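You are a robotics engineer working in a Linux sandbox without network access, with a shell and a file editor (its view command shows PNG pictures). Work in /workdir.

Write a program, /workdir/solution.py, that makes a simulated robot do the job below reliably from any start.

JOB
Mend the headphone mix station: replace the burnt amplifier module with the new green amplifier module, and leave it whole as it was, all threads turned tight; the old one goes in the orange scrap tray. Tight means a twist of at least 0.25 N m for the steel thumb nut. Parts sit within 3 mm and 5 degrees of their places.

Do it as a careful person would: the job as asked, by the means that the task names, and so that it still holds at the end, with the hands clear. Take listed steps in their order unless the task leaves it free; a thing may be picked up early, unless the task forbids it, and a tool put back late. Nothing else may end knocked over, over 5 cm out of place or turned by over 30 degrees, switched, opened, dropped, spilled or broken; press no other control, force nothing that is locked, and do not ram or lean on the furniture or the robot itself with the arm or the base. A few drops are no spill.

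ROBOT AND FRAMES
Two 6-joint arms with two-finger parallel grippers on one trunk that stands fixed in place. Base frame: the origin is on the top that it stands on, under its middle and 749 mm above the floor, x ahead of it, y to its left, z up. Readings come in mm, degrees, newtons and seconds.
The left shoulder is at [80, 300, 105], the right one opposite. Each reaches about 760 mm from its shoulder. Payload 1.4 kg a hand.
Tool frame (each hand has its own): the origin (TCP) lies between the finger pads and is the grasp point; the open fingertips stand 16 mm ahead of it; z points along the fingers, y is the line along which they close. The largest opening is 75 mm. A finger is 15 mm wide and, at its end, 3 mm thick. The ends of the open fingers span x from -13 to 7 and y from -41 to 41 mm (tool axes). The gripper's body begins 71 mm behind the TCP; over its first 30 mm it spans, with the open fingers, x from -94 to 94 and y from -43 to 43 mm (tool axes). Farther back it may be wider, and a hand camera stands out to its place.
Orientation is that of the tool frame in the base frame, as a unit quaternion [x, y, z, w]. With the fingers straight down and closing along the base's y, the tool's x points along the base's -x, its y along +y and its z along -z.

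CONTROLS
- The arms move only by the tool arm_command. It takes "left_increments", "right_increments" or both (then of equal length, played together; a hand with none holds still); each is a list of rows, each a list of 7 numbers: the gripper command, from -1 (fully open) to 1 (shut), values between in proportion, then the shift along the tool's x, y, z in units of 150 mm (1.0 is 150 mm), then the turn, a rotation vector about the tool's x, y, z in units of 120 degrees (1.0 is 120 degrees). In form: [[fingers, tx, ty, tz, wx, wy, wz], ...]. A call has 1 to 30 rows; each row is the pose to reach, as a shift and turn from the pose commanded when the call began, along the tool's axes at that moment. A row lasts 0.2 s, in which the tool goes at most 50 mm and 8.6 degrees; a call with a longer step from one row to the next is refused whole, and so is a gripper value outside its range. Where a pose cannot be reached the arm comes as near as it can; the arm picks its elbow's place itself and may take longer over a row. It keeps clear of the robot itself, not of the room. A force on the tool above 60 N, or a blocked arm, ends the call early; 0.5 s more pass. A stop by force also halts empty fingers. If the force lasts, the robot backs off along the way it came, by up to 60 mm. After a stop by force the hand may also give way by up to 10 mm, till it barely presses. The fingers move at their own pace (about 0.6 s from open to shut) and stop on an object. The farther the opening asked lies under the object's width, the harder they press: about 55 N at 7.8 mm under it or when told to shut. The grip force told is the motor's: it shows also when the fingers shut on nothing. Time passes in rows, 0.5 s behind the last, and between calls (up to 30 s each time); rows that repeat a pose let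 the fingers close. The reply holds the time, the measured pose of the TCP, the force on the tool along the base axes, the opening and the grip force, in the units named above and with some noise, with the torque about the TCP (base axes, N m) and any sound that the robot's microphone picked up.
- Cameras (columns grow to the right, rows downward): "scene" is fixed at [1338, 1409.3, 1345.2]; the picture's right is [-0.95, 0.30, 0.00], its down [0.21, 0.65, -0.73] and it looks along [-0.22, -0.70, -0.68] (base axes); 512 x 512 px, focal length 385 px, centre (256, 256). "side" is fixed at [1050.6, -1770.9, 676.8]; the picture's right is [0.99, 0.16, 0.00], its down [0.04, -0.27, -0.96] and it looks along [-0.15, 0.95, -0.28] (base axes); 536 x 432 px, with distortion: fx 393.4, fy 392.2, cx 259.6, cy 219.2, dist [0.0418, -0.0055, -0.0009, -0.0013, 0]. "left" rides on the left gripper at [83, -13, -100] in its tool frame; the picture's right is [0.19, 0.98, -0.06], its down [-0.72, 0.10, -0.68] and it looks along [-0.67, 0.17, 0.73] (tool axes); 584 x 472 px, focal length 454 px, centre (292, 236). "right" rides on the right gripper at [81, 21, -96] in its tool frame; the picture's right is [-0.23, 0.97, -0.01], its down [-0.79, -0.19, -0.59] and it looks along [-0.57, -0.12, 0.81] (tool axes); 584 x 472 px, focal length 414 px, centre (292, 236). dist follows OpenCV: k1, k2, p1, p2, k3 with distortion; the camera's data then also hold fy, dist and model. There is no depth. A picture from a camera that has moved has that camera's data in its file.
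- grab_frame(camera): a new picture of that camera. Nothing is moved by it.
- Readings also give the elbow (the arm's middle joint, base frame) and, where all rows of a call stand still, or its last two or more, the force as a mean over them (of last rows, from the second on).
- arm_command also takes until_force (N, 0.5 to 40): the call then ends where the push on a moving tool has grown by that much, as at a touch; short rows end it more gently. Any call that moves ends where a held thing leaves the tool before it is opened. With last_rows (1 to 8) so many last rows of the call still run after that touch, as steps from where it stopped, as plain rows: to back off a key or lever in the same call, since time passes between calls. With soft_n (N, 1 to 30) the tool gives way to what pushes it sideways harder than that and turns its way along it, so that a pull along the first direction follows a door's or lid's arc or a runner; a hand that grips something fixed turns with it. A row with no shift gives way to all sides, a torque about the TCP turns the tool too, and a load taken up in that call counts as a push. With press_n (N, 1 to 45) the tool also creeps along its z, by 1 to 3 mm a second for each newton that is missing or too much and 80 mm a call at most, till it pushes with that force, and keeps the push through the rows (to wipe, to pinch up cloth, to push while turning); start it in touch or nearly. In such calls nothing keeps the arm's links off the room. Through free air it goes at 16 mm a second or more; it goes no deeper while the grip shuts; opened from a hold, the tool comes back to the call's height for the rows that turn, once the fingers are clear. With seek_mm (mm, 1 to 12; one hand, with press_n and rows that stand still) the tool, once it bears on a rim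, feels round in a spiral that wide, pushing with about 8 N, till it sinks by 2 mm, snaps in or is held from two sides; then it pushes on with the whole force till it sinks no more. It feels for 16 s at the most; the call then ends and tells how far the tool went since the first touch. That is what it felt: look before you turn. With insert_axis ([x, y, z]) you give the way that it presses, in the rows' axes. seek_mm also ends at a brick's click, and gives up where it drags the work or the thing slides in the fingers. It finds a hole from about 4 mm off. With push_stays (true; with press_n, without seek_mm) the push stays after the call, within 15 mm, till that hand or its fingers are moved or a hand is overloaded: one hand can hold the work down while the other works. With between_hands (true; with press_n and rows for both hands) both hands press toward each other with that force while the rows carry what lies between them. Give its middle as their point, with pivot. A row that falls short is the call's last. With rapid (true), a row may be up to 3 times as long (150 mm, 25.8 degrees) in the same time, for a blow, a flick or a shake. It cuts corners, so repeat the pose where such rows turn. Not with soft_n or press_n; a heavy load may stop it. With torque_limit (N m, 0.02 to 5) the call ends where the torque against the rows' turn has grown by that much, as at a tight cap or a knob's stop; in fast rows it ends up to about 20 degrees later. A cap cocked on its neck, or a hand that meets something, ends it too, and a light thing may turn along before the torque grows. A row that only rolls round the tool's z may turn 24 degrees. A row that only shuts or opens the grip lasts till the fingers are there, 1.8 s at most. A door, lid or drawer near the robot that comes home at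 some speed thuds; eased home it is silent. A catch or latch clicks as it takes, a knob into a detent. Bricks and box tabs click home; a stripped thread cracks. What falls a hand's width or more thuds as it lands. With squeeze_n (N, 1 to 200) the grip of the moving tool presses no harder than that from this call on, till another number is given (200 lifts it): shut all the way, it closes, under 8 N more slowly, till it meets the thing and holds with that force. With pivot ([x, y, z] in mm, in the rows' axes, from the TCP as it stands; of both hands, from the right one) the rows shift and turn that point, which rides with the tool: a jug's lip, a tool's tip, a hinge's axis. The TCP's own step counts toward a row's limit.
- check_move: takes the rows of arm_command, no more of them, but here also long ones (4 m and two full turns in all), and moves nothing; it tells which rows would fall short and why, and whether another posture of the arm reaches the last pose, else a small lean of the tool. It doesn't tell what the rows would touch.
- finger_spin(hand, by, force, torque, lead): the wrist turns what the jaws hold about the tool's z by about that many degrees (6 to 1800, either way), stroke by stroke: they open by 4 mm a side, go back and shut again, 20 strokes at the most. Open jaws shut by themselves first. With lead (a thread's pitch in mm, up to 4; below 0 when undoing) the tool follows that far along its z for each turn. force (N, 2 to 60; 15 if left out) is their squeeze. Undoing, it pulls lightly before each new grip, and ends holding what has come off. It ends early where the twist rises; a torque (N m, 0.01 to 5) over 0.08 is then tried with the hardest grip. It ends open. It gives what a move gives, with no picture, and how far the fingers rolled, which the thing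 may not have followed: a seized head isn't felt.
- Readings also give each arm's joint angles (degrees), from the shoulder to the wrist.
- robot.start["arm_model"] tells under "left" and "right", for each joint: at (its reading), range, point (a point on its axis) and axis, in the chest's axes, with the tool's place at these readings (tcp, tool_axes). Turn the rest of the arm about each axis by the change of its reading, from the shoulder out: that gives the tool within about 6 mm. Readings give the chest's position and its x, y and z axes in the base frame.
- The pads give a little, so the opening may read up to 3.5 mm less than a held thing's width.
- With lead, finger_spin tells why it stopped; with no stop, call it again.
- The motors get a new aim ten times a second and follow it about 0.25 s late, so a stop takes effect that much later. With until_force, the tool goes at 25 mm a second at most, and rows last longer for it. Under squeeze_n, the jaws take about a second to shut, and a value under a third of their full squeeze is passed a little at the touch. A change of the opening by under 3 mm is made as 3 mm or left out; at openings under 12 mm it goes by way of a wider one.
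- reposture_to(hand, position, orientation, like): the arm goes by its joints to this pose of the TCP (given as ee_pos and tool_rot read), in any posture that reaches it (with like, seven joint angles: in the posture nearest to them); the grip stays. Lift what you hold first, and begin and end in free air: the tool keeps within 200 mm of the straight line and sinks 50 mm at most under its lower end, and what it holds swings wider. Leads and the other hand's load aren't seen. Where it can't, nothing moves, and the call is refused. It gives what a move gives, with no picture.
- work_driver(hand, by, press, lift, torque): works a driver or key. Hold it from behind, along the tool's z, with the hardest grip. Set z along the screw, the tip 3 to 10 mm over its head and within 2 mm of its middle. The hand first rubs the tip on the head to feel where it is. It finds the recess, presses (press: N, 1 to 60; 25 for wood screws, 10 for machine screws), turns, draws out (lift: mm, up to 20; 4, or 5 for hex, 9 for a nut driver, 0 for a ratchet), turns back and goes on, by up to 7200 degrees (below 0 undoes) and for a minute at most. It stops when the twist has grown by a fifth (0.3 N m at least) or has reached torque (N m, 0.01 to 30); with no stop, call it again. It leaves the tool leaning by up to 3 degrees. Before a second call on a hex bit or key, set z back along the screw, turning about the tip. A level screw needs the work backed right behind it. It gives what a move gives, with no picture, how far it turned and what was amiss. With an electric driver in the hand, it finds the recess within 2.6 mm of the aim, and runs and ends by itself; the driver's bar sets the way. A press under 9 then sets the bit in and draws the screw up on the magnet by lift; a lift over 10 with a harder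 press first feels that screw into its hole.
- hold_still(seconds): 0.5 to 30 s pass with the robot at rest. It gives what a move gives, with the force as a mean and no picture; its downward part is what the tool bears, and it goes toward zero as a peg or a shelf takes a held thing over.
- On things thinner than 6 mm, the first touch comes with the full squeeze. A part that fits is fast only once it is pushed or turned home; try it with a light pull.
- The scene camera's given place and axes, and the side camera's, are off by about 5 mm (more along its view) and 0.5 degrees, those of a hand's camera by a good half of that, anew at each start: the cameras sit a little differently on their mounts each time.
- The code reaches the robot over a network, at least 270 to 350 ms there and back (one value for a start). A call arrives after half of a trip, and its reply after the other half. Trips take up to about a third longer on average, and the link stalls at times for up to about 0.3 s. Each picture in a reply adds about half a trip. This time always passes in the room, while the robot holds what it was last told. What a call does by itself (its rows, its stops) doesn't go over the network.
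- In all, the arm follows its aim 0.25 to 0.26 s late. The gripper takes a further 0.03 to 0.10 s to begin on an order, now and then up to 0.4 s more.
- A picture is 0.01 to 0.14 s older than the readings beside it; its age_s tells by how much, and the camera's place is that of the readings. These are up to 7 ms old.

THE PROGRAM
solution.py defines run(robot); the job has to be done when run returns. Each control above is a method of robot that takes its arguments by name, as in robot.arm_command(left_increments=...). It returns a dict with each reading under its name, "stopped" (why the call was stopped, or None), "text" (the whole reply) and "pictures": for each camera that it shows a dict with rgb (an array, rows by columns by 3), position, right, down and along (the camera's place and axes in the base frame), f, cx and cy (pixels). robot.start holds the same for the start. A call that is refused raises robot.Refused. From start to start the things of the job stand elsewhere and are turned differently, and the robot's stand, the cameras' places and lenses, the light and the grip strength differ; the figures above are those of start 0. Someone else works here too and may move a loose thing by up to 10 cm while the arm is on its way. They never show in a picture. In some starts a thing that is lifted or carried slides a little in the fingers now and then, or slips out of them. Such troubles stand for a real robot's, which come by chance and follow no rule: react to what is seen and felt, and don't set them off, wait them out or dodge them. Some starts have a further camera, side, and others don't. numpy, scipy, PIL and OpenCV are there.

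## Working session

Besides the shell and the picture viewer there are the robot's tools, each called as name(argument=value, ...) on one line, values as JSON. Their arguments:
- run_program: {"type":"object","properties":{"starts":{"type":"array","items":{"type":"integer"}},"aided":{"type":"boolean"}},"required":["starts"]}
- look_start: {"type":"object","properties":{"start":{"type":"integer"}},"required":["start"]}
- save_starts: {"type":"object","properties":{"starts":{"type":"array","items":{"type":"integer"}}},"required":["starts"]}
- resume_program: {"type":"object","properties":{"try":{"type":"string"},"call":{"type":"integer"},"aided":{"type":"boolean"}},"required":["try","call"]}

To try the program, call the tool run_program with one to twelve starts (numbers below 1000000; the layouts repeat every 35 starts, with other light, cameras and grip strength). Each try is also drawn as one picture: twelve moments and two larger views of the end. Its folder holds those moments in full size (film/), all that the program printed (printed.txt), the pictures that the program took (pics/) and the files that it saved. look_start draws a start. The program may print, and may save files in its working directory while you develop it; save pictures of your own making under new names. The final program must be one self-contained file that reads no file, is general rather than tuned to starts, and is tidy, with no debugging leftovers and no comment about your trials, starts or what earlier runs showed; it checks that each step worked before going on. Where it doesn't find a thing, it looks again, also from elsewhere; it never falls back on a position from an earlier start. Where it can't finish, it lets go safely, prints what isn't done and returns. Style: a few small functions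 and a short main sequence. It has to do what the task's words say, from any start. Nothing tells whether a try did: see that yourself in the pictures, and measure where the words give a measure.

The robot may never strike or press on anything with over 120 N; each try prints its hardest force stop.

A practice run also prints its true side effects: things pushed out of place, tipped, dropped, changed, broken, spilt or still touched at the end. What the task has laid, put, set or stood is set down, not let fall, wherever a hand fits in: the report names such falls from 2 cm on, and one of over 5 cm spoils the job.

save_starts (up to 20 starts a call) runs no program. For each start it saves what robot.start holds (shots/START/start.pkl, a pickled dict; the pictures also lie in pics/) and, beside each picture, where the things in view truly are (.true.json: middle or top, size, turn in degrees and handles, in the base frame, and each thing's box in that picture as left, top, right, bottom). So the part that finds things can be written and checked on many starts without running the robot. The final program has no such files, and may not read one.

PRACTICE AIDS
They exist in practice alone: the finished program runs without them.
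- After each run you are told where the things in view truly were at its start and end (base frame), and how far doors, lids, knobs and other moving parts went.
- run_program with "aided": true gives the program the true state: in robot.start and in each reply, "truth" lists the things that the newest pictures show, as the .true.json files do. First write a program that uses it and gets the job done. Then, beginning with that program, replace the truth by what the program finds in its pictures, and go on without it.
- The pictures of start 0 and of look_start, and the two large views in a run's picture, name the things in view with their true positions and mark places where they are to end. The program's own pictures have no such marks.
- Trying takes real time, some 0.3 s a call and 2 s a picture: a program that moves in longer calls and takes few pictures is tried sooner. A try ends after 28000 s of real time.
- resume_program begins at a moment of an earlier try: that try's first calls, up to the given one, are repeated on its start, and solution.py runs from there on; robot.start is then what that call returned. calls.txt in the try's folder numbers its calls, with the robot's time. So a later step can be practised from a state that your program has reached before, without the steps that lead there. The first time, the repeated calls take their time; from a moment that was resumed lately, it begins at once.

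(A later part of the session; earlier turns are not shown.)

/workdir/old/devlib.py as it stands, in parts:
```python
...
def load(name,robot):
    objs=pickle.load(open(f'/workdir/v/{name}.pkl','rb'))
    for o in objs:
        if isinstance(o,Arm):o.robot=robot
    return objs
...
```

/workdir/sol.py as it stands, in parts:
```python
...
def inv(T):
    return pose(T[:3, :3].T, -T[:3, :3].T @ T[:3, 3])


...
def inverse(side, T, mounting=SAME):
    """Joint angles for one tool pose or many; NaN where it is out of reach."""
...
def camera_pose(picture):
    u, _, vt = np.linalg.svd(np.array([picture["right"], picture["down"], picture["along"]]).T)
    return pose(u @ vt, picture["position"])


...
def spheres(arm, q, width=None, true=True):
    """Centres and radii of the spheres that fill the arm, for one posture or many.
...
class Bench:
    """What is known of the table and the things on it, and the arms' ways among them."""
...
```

View /workdir/v/m1.png

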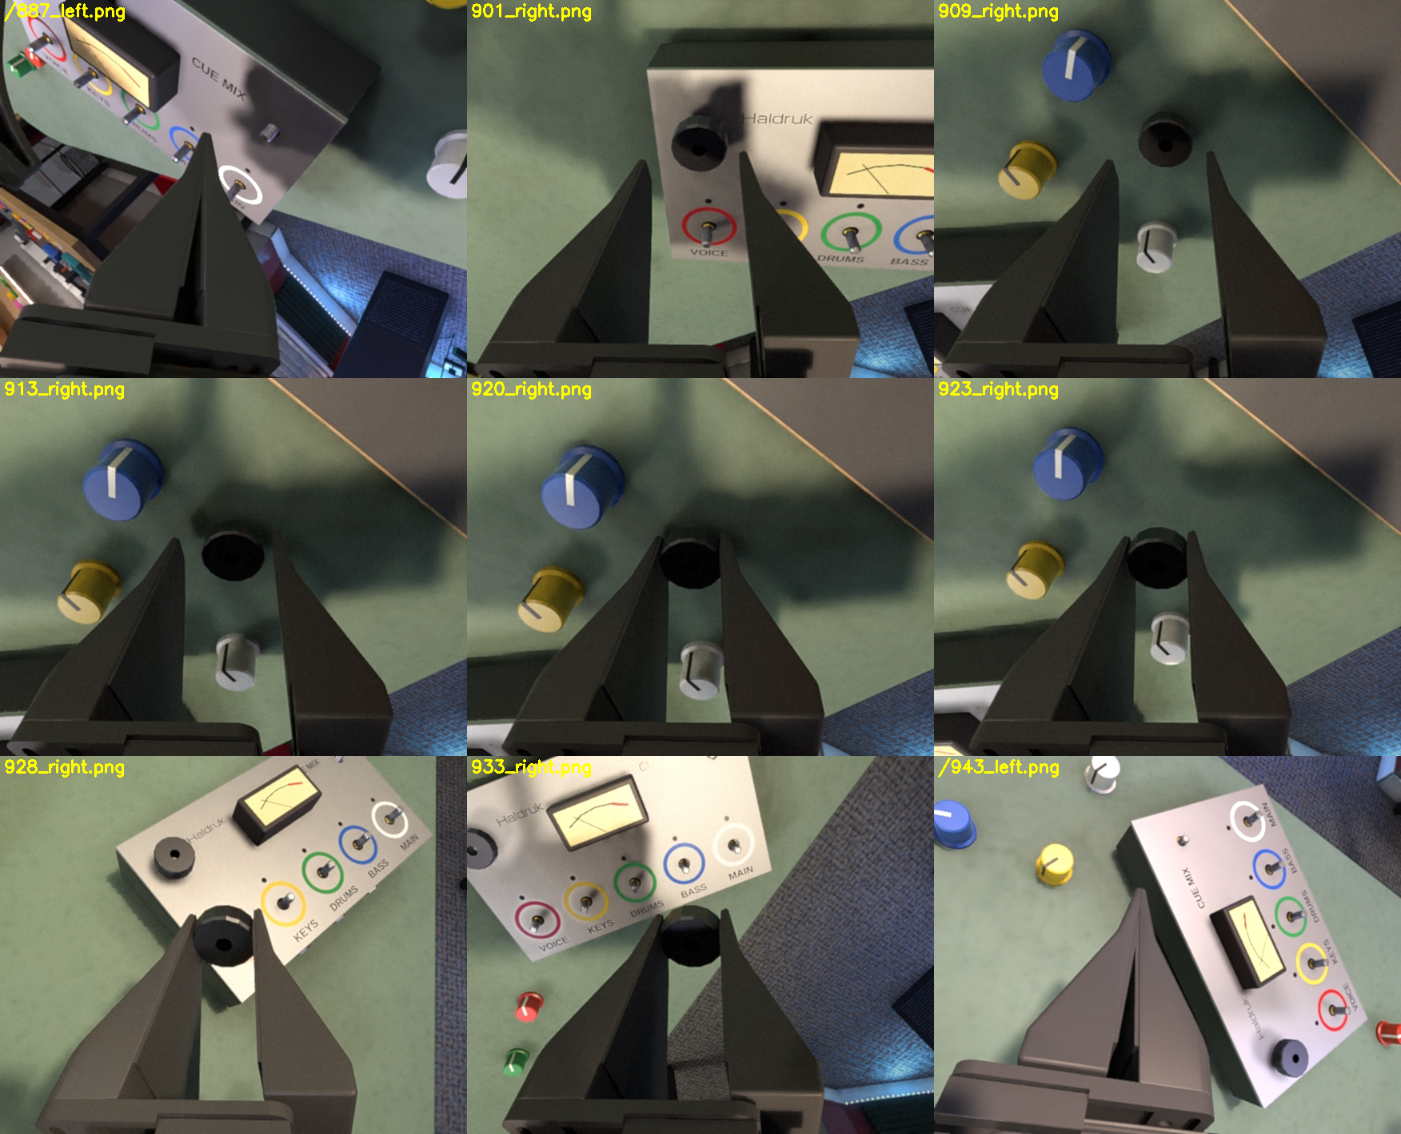

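View /workdir/v/m2.png

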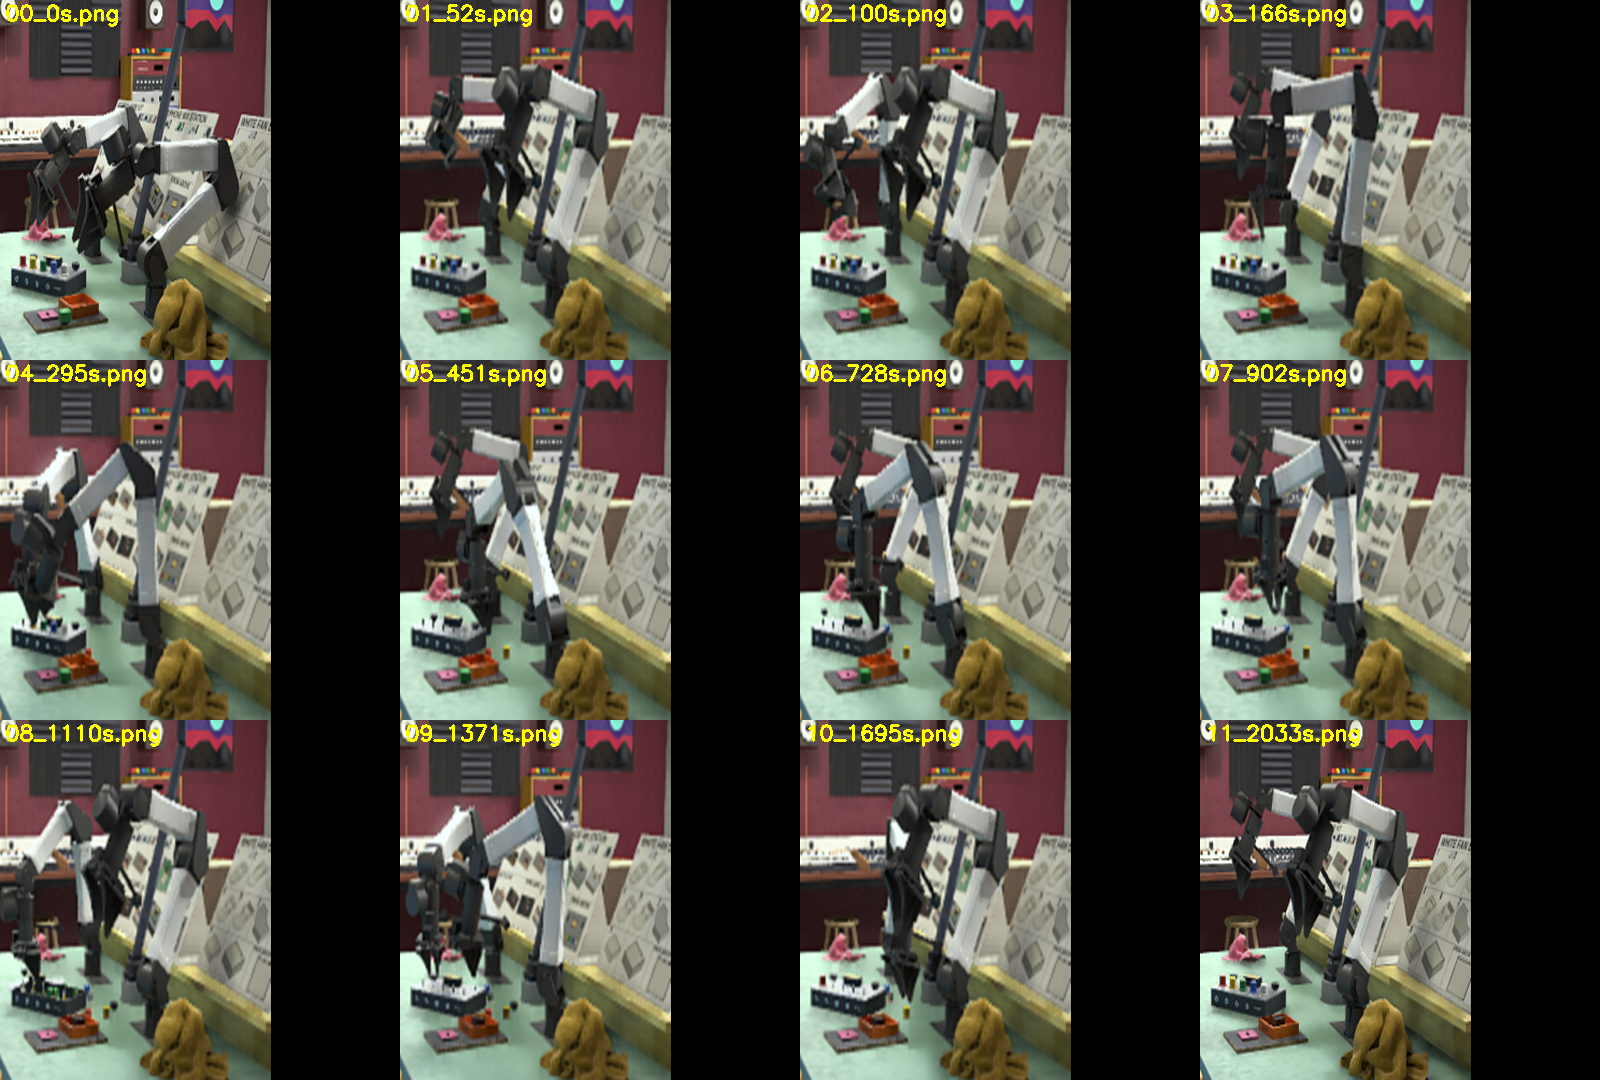

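save_starts(starts=[372,381])

```text
shots/372: start.pkl, pics/000_scene.true.json, pics/000_right.true.json, pics/000_left.true.json, pics/000_side.true.json
shots/381: start.pkl, pics/000_scene.true.json, pics/000_right.true.json, pics/000_left.true.json, pics/000_side.true.json
```

```bash
cd /workdir && sed -n 1,167p src/g_seeing.py; sed -n 252,275p src/g_seeing.py
```

```text
# ------------------------------------------------------------------ finding things

WITHIN_REACH = np.array([(x, y, 0) for x in range(-80, 520, 40) for y in range(-660, 661, 40)
                         if (x > 100 or abs(y) > 420) and np.hypot(x - 60, abs(y) - 300) < (540 if abs(y) < 420 else 390)])
STATION_HEIGHTS = PLATE_TOP + np.arange(-40, 41, 20)  # as an arm sees them before it is calibrated


def best_slide(view, part, guesses, reach):
    return max((view.slide(part.edges, T, reach) for T in guesses), key=lambda found: found[0])[1]


def viewpoint(bench, arm, points, wanted, distance, others, visited=()):
    """A new posture, clear of the other arm's, from which the camera shows much that is wanted, and how well it shows each point."""
    q = bench.random.uniform((-130, -45, 35, 0, -55, -110), (130, 60, 160, 82, 55, 110), (30000, 6))
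    tools = bench.calibration.tool(arm.side, q)
    cameras = tools @ arm.mount
    ok = (cameras[:, 2, 2] < -.62) & (cameras[:, 2, 3] < 1.25 * distance) & (arm.slack(q) > 4)
    ok &= tools[:, 2, 3] > 55 + np.where(on_chart(bench.leeway, tools[:, :3, 3]) > 55, bench.table, CLUTTER)
    ok = np.flatnonzero(ok & (gap_to_boxes(tools[:, None, :3, 3], 55, bench.boxes()) > 0))[:3000]
    q, cameras = q[ok], cameras[ok]
    rays = np.float32(points) - np.float32(cameras[:, None, :3, 3])
    view = arm.view(arm.robot.start["pictures"][arm.side])
    room = cv2.distanceTransform(np.pad(1 - view.covered[1:-1, 1:-1], 1), cv2.DIST_L2, 3)
    in_view = np.clip(sample(room, view.pixel(rays @ np.float32(cameras[:, :3, :3]))) / 30 - .5, 0, 1)
    shown = in_view * (rays[..., 2] < -.6 * norm(rays)) * np.minimum(distance / norm(rays), 1) ** 4
    merit = shown @ wanted / (1 + np.abs(q - arm.q).max(1) / 400)
    for camera in visited:
        merit *= np.clip(norm((cameras - camera)[:, :3, 3]) / 80, .3, 1)
    for batch in np.array_split(np.argsort(-merit), 50):
        for k in batch[np.min([bench.gap(arm, q[batch], other=other) for other in others], 0) > 35]:
            return merit[k], arm, q[k], shown[k]
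    return 0, arm, arm.q, 0


def look_around(bench, points, count, distance, arms=(), wanted=1.0):
    """Takes pictures, each from where it shows most of the points that are still unseen."""
    wanted, visited = wanted * np.ones(len(points)), []
    for _ in range(count):
        options = [viewpoint(bench, arm, points, wanted, distance, [REST[arm.other.side]], visited) for arm in arms or bench.arms]
        _, arm, q, shown = max(options, key=lambda option: option[0])
        wanted *= 1 - .85 * shown
        with contextlib.suppress(OutOfReach):
            bench.rest(arm.other)
            bench.travel(arm, q)
        visited.append(bench.calibration.tool(arm.side, q) @ arm.mount)
        yield arm, arm.look()


def on_seat(bench, part, T):
    off = apply(inv(bench.station @ part.home), T[:3, 3])
    return norm(off[:2]) < 5 and abs(off[2]) < part.entry + 3 and tilt_of(T) < 12


def can_rest(bench, part, T):
    """Whether a small part can lie like that: on something, and not within anything."""
    middle = apply(T, part.patch[0])
    on_case = np.all(np.abs(apply(inv(bench.station), middle)[:2]) < (110, 65))
    free = gap_to_boxes(middle[None], 5, bench.boxes(part)) > 0 or on_seat(bench, part, T)
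    return free and -3 < middle[2] - bench.table < 38 + PLATE_TOP * on_case


def refit(bench, view, part, T, spins=(0,)):
    """Fits a loose part near T, trying it spun about its own axis; a small part has to show its colour, too."""
    sigma = [10, 10, 10, part.slant, part.slant, 10] if tilt_of(T) < 10 else [10] * 6
    match = view.fit(part.edges, T, sigma, (8, 5, 4, 3, 3))
    match = best_of([match] + [view.fit(part.edges, match.T @ turn(2, spin), sigma, (4, 3, 3)) for spin in spins])
    middle, radius = part.patch
    painted = view.share_painted(apply(match.T, middle + grid(*[(-.45, 0, .45)] * 3).T * radius), part.colour)
    return match if part not in bench.small or painted > .4 and can_rest(bench, part, match.T) else Match(T)


def detect(bench, view, part, heights, region=True):
    """The best match for a part that lies at one of these heights over the table, in a region of the chart."""
    (middle, radius), matches = part.patch, []
    for height in heights:
        for place in view.patches(part.colour, radius, bench.table + height + middle[2], 1 + 3 // len(heights), region):
            reach = .8 * radius * view.f / norm(place - view.camera[:3, 3]) + 6
            for lie in part.lies:
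                guesses = level(*place, np.arange(0, 360, 10)) @ lie @ inv(shift(*middle))
                matches.append(refit(bench, view, part, best_slide(view, part, guesses, reach)))
    matches.sort(key=lambda match: match.worth)
    return best_of(refit(bench, view, part, match.T, part.spins) for match in matches[-5:])


def track(bench, view, part, T):
    """The best match for a part that lies much as at T."""
    guesses = [shift(*k * (view.camera - T)[:3, 3]) @ T for k in (0, -.08, .08)]
    return best_of(refit(bench, view, part, view.slide(part.edges, guess, 45)[1], part.spins) for guess in guesses)


def sweep(view, part, T):
    """The likeliest pose of the faceplate or the case, if it was shoved and turned from T."""
    return best_slide(view, part, level(*T[:3, 3], 0) @ level(*grid(*[range(-105, 106, 35)] * 2, [0], range(0, 360, 5))), 39)


def detect_near(bench, view, part, T):
    """The best match for a part that lies near T, on whichever face."""
    if part is bench.plate:
        return track(bench, view, part, sweep(view, part, T))
    middle = apply(T, part.patch[0])
    return detect(bench, view, part, [middle[2] - part.patch[0][2] - bench.table], norm((CHART - middle)[..., :2]) < 30)


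def as_expected(view, match, T):
    """Whether a match, though perhaps faint, shows a part just where it should be."""
    return match.share > .45 and match.count > 20 and norm(np.subtract(*view.project([match.T[:3, 3], T[:3, 3]]))) < 15


def locate(bench, view, part):
    """Refines the pose of a loose part; tells whether it is still about where it was."""
    match = track(bench, view, part, part.T)
    if match.share < .8 or tilt_of(match.T) > 30:
        fresh = detect_near(bench, view, part, part.T)
        match = fresh if fresh.worth > max(match.worth + .6, 1.3) else match
    if seen := match.worth > 1.3 or as_expected(view, match, part.T):
        part.T = match.T
    return seen


def agree(bench, part, a, b):
    """Whether two matches are good, and show the same."""
    near = norm(apply(a.T, part.patch[0]) - apply(b.T, part.patch[0])) < 6 + .4 * part.patch[1] and tilt_of(inv(a.T) @ b.T) < 20
    return near and min(a.worth, b.worth) > 1.1 and a.share + b.share > 1.5 - .025 * bench.caution


def confirm(bench, part, T):
    """Tells whether two close looks from different sides show a loose part near T, and notes how it lies."""
    views, guesses = [], []
    for _, view in look_around(bench, apply(T, part.corners), 4, 190):
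        views.append(view)
        guesses += [match.T for match in (track(bench, view, part, T), detect_near(bench, view, part, T)) if match.worth > 1.1]
        pairs = [pair for guess in guesses for pair in itertools.combinations([track(bench, view, part, guess) for view in views], 2)
                 if agree(bench, part, *pair)]
        if pairs:
            part.T, part.astray = best_of(max(pairs, key=lambda pair: pair[0].worth + pair[1].worth)).T, False
            bench.admit(part, 90 + 1.3 * part.patch[1])
        if pairs or len(guesses) < 2 * len(views) - 3:
            break
    return bool(pairs)


def search(bench, part, around, views=()):
    """Searches these pictures for a loose part, and then new ones, first around a place and then farther off."""
    points = WITHIN_REACH + (0, 0, bench.table)
    further = look_around(bench, points, 16, 330, wanted=.01 + np.exp(-norm((points - around[:3, 3])[:, :2]) / 70))
    levels = [(4, room_in(~bench.top) < 80), (PLATE_TOP + BOARD * (not bench.plate.seated), bench.footprint(bench.case))]
    matches, wrong = [], []
    for count, batch in enumerate(itertools.chain([views], ([view] for _, view in further))):
        matches += [detect(bench, view, part, [height], region) for view in batch for height, region in levels]
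        match = best_of(match for match in matches if match.worth > max(2.5 - .2 * count, 1.2)
                        and all(norm((match.T - other.T)[:3, 3]) > 25 or match.worth > other.worth + .3 for other in wrong))
        if match.T is not None:
            if confirm(bench, part, match.T):
                return
            wrong.append(match)
    raise Trouble(f"the {part.name} is nowhere to be seen")


def find(bench, part):
    """Looks at a loose part from near by, and searches if it is not where it was."""
    if not confirm(bench, part, part.T):
        search(bench, part, part.T)
    if part in bench.small and on_seat(bench, part, part.T):
        part.seated, part.rise = True, max((part.T - bench.station @ part.home)[2, 3] - 1, 0)
        raise Trouble(f"the {part.name} is on its seat")


    bench.calibration.restart_station(match.T)
    for distance, wanted in ((330, 1), (200, 3)):
        for arm in bench.arms:
            views = look_around(bench, apply(bench.station, grid(range(-90, 91, 30), (-40, 0, 40), [0]).T), wanted + 4, distance, [arm])
            good = list(itertools.islice(((arm.q, view) for _, view in views if sight(bench, arm, view, anywhere=True)), wanted))
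            if len(good) < wanted:
                raise Trouble(f"the {arm.side} camera does not find the station")
            shots[arm].append(good[0])
        bench.explored = True
        bench.admit(bench.case, 190)
    for arm in bench.arms:
        for q, view in shots[arm]:
            view.camera = bench.calibration.tool(arm.side, q) @ arm.mount
        chart_table(bench, arm, [view for _, view in shots[arm]])
    views = [view for arm in bench.arms for _, view in shots[arm]]
    search(bench, bench.tray, bench.station, views)
    search(bench, bench.new, bench.tray.T, views)
```

```bash
cd /workdir && cat > x2.py <<'EOF'
from devlib import *
import glob,json
class Fake:
    def __init__(s,n): s.start=pickle.load(open(f'/workdir/shots/{n}/start.pkl','rb'))
def pic(f):
    d=json.load(open(f[:-3]+'json'));d['rgb']=cv2.imread(f)[...,::-1].copy();return d
def files(run,side):return [f for f in sorted(glob.glob(f'runs/{run}/pics/*.png'),key=lambda f:int(f.split('/')[-1].split('_')[0])) if side in f]
if __name__=='__main__':
  for n in sorted(map(int,os.listdir('shots'))):
    if n>34 and n not in(49,381):continue
    D={}
    for f in glob.glob(f'shots/{n}/pics/*true.json'):
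        for t in json.load(open(f))['things']:
            if 'leaflet' in t['name'] or 'cloth' in t['name'] or 'shirt' in t['name']:D[t['name'][:5]]=(t['centre'],t.get('yaw'),t.get('tilt'),t.get('size')) if 'leaf' in t['name'] else t['centre'][:2]
    b=Bench(Fake(n));print(n,[a.q[:4].round().tolist() for a in b.arms],D)
  b=Bench(Fake(381))
  for a in b.arms:
    for f in files('068_start381',a.side):
        d=json.load(open(f[:-3]+'json'));q=inverse(a.side,camera_pose(d)@inv(a.given_mount));c,r=spheres(a,q,40)
        back=(c[:,0]+(c[:,2]-75)*np.tan(np.radians(30))-r/np.cos(np.radians(30)))[:-3]
        if back.min()<40:print(f[-13:],q.round(),back.min().round(),c[back.argmin()].round())
EOF
python x2.py
```

```text
0 [[-1.0, 25.0, 76.0, 79.0], [1.0, 26.0, 74.0, 81.0]] {'pink ': [95.0, -600.0]}
1 [[-1.0, 25.0, 76.0, 80.0], [1.0, 26.0, 74.0, 82.0]] {'pink ': [292.0, 290.0], 'care ': ([631.0, 195.0, 227.0], -86.0, 0, [420.0, 193.0, 265.0]), 'mix s': ([657.0, -246.0, 227.0], -88.0, 0, [420.0, 193.0, 265.0])}
2 [[-1.0, 25.0, 75.0, 81.0], [1.0, 26.0, 74.0, 82.0]] {'yello': [51.0, 535.0], 'pink ': [84.0, -589.0]}
3 [[-0.0, 25.0, 74.0, 81.0], [0.0, 26.0, 74.0, 81.0]] {'pink ': [101.0, -588.0]}
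4 [[-1.0, 25.0, 73.0, 83.0], [1.0, 25.0, 74.0, 81.0]] {}
5 [[-1.0, 25.0, 73.0, 82.0], [1.0, 25.0, 75.0, 81.0]] {'pink ': [216.0, -587.0]}
6 [[-1.0, 25.0, 76.0, 79.0], [1.0, 26.0, 74.0, 81.0]] {'yello': [36.0, 535.0], 'pink ': [78.0, -588.0]}
7 [[-1.0, 25.0, 76.0, 79.0], [1.0, 26.0, 74.0, 81.0]] {'pink ': [261.0, 337.0], 'care ': ([605.0, 259.0, 231.0], -83.0, 0, [420.0, 193.0, 265.0]), 'mix s': ([662.0, -196.0, 231.0], -84.0, 0, [420.0, 193.0, 265.0])}
8 [[-1.0, 25.0, 73.0, 82.0], [1.0, 25.0, 74.0, 81.0]] {'pink ': [191.0, -579.0]}
9 [[-1.0, 25.0, 76.0, 81.0], [1.0, 26.0, 74.0, 82.0]] {'care ': ([581.0, 270.0, 227.0], -85.0, 0, [420.0, 193.0, 265.0]), 'pink ': [239.0, 356.0], 'mix s': ([621.0, -178.0, 227.0], -85.0, 0, [420.0, 193.0, 265.0]), 'box l': ([660.0, -627.0, 227.0], -85.0, 0, [420.0, 193.0, 265.0])}
10 [[-1.0, 25.0, 77.0, 78.0], [1.0, 26.0, 74.0, 81.0]] {'pink ': [273.0, 338.0], 'care ': ([617.0, 261.0, 228.0], -83.0, 0, [420.0, 193.0, 265.0]), 'mix s': ([674.0, -177.0, 228.0], -82.0, 0, [420.0, 193.0, 265.0])}
11 [[-1.0, 25.0, 76.0, 79.0], [1.0, 26.0, 74.0, 81.0]] {'pink ': [288.0, 274.0], 'mix s': ([629.0, -288.0, 228.0], -89.0, 0, [420.0, 193.0, 265.0]), 'care ': ([622.0, 162.0, 228.0], -89.0, 0, [420.0, 193.0, 265.0])}
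12 [[-1.0, 25.0, 74.0, 82.0], [1.0, 25.0, 74.0, 81.0]] {}
13 [[-1.0, 25.0, 74.0, 82.0], [1.0, 27.0, 72.0, 84.0]] {}
15 [[-3.0, -50.0, 150.0, 26.0], [4.0, -56.0, 150.0, 27.0]] {'pink ': [121.0, -551.0]}
16 [[-1.0, 25.0, 74.0, 81.0], [0.0, 25.0, 76.0, 79.0]] {'pink ': [158.0, -505.0]}
17 [[-1.0, 25.0, 74.0, 81.0], [1.0, 26.0, 73.0, 82.0]] {}
18 [[-0.0, 25.0, 74.0, 81.0], [1.0, 26.0, 72.0, 84.0]] {}
19 [[-1.0, 25.0, 76.0, 79.0], [1.0, 26.0, 74.0, 81.0]] {'yello': [50.0, 519.0]}
20 [[-1.0, 25.0, 75.0, 80.0], [1.0, 26.0, 73.0, 83.0]] {'pink ': [326.0, 353.0], 'mix s': ([631.0, -236.0, 225.0], -96.0, 0, [420.0, 193.0, 265.0]), 'care ': ([652.0, 219.0, 225.0], -93.0, 0, [420.0, 193.0, 265.0])}
21 [[-1.0, 25.0, 74.0, 82.0], [1.0, 26.0, 73.0, 84.0]] {'pink ': [137.0, -583.0]}
22 [[-1.0, 25.0, 75.0, 81.0], [1.0, 25.0, 74.0, 81.0]] {}
23 [[-1.0, 25.0, 77.0, 79.0], [1.0, 26.0, 74.0, 81.0]] {'pink ': [253.0, 304.0], 'care ': ([597.0, 228.0, 233.0], -83.0, 0, [420.0, 193.0, 265.0]), 'mix s': ([643.0, -215.0, 233.0], -84.0, 0, [420.0, 193.0, 265.0])}
24 [[-1.0, 25.0, 76.0, 80.0], [0.0, 26.0, 74.0, 82.0]] {'pink ': [324.0, 284.0], 'mix s': ([629.0, -299.0, 232.0], -94.0, 0, [420.0, 193.0, 265.0]), 'care ': ([648.0, 145.0, 232.0], -94.0, 0, [420.0, 193.0, 265.0])}
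25 [[-4.0, -52.0, 150.0, 26.0], [3.0, -53.0, 150.0, 26.0]] {'yello': [141.0, 552.0]}
26 [[-1.0, 25.0, 77.0, 79.0], [1.0, 25.0, 74.0, 82.0]] {'pink ': [120.0, -553.0], 'yello': [100.0, 571.0]}
27 [[-1.0, 25.0, 73.0, 83.0], [1.0, 25.0, 74.0, 82.0]] {'pink ': [163.0, -525.0], 'yello': [95.0, 597.0]}
28 [[-1.0, 25.0, 76.0, 81.0], [1.0, 26.0, 74.0, 82.0]] {}
29 [[-1.0, 25.0, 74.0, 81.0], [1.0, 26.0, 73.0, 83.0]] {'pink ': [69.0, -578.0]}
30 [[-1.0, 25.0, 76.0, 80.0], [0.0, 26.0, 74.0, 82.0]] {}
31 [[-1.0, 25.0, 74.0, 81.0], [1.0, 26.0, 74.0, 82.0]] {'pink ': [199.0, -586.0]}
32 [[-1.0, 25.0, 75.0, 81.0], [1.0, 26.0, 74.0, 82.0]] {'yello': [43.0, 518.0], 'pink ': [109.0, -604.0]}
33 [[-1.0, 25.0, 74.0, 82.0], [1.0, 26.0, 73.0, 83.0]] {'pink ': [279.0, 399.0], 'care ': ([621.0, 315.0, 234.0], -84.0, 0, [420.0, 193.0, 265.0]), 'mix s': ([670.0, -139.0, 234.0], -83.0, 0, [420.0, 193.0, 265.0])}
34 [[-1.0, 25.0, 74.0, 81.0], [1.0, 26.0, 74.0, 81.0]] {}
49 [[-4.0, -48.0, 150.0, 25.0], [4.0, -51.0, 150.0, 26.0]] {'pink ': [195.0, -557.0]}
381 [[-3.0, -52.0, 150.0, 25.0], [4.0, -47.0, 150.0, 26.0]] {}
/000_left.png [ -3. -52. 150.  25.   5.  -2.] -83.0 [-124.  310.  266.]
/001_left.png [ -3. -52. 150.  25.   5.  -2.] -82.0 [-123.  310.  267.]
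/022_left.png [  31.  -37.  112.   80.   42. -107.] 17.0 [-54. 232. 318.]
000_right.png [  4. -47. 150.  26.  -3.   4.] -55.0 [-107. -313.  285.]
002_right.png [  4. -47. 150.  26.  -3.   4.] -54.0 [-106. -313.  285.]
```

```bash
cd /workdir && ls && wc -l src/*.py && cmp solution.py old/solution_run068.py && echo same
```

```text
__pycache__
build.py
cal.py
cal2.py
cal3.py
desync.py
dev.py
dev_solution.py
devlib.py
devrun.py
ed.py
err.py
exp_nut.py
exp_on.py
exp_tip.py
fake.py
far.py
fc.py
fing.py
fitcase.py
fitmod.py
fitsmall.py
fp.py
gd.py
geo.py
getsights.py
gp.pkl
gp2.py
gp3.py
gpcal.py
guard.py
guardfit.py
ins.py
jl.py
kf.py
lab.py
lag.py
lastpics.py
lm.py
lv.py
m.py
mc.py
mont.py
ms.py
mv.py
old
own.py
pics
pl.py
plan_test.py
prep.pkl
rt.py
runs
seg.py
shots
sights.pkl
sm.py
sol.py
solution.py
src
stairs.pkl
start0
stiff.py
t1.py
t10.py
t2.py
t3.py
t4.py
t5.py
t6.py
t7.py
t8.py
t9.py
tab.py
tab2.py
td.py
tracer.py
v
vis.py
wd.py
wk.pkl
wk.py
wk2.pkl
wk2.py
x.py
x2.py
zoom.py
   135 src/a_geometry.py
   268 src/b_vision.py
   216 src/c_parts.py
    70 src/d_calibration.py
   319 src/e_arm.py
   177 src/f_bench.py
   270 src/g_seeing.py
   175 src/h_planning.py
   420 src/i_handling.py
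    95 src/j_job.py
  2145 total
same
```

```bash
cd /workdir && cat src/j_job.py
```

```text
# ------------------------------------------------------------------ the job

FAILURES = Trouble, ValueError  # the latter where a pose or a fit has no solution


def recover(bench):
    """Takes all force out of the arms, gets the hands clear and empty, and sees where the station stands."""
    for arm in sorted(bench.arms, key=lambda arm: arm.part is None):
        with contextlib.suppress(*FAILURES):
            arm.relax()
            if arm.part and arm.part.seated:
                let_go(bench, arm)
            elif arm.part and not arm.holds:
                bench.lose(arm.part)
            if not arm.part and arm.width > 3:
                arm.grip(max(arm.opening, 45))
            if bench.gap(arm, arm.q) < 12:
                arm.rise(25)
    for arm in bench.arms:
        with contextlib.suppress(*FAILURES):
            if arm.part:
                park(bench, arm)
        if arm.part and not arm.holds:
            bench.lose(arm.part)
    with contextlib.suppress(*FAILURES):
        if bench.explored:
            find_station(bench)


def draw_back(bench):
    """If someone has shoved the station, drags it by its meter a little way towards where it stood."""
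    plate, grasps, way = bench.plate, bench.plate.grasps(), log6(inv(bench.station) @ bench.workplace)
    far = max(norm(way[:2]) / 36, abs(way[5]) / 20)
    goal = bench.station @ exp6(way * (1, 1, 0, 0, 0, 1) / max(far, 1))
    eases = {arm: np.minimum(*(bench.ease(arm, plate, T, grasps, 2) for T in (bench.station, goal))) for arm in bench.arms}
    arm = max(eases, key=lambda arm: eases[arm].max())
    if far > .8 and plate.seated and not arm.part and eases[arm].max() > 0:
        take(bench, arm, plate, grasps[eases[arm].argmax()])
        bench.workplace = goal
        arm.straight(goal @ arm.grasp, 5, free=False)
        bench.calibration.restart_station(arm.tool @ inv(arm.grasp))
        let_go(bench, arm)
        find_station(bench)


def attempt(bench, step, *arguments):
    """Does a step, and again from where things stand if it fails."""
    bench.caution = 0
    for tries_left in range(6, -1, -1):
        try:
            if tries_left < 5 and bench.workplace is not None:
                draw_back(bench)
            return step(bench, *arguments)
        except FAILURES as trouble:
            recover(bench)
            bench.caution += 4 if isinstance(trouble, OutOfReach) else 1
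            if not tries_left:
                raise


def prepare(bench):
    survey(bench)
    bench.workplace = bench.station
    bench.reserved = room_in(~bench.footprint(bench.plate, plan_lift(bench)[2])) < 20


def steps(bench):
    yield "find the station, the tray and the new module", prepare
    for knob in bench.knobs:
        yield f"take off the {knob.name}", take_off, knob, pull_off
    for nut in bench.nuts:
        yield f"take off the {nut.name}", take_off, nut, unscrew
    yield "take off the faceplate", take_off, bench.plate, lift_plate
    yield "put the burnt module in the scrap tray", scrap, bench.old
    yield "plug in the new module", push_home, bench.new
    yield "put the faceplate back", lay_plate, bench.plate
    for nut in bench.nuts:
        yield f"screw the {nut.name} tight", screw_on, nut
    for knob in bench.knobs:
        yield f"put the {knob.name} back", push_home, knob


def run(robot):
    bench = Bench(robot)
    to_do = list(steps(bench))
    try:
        while to_do:
            attempt(bench, *to_do[0][1:])
            to_do.pop(0)
        print("The station is mended.")
    except FAILURES as trouble:
        print(f"Stopped: {trouble}. Not done: {'; '.join(step[0] for step in to_do)}.")
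    for arm in bench.arms * 2:
        with contextlib.suppress(*FAILURES):
            bench.rest(arm)
```

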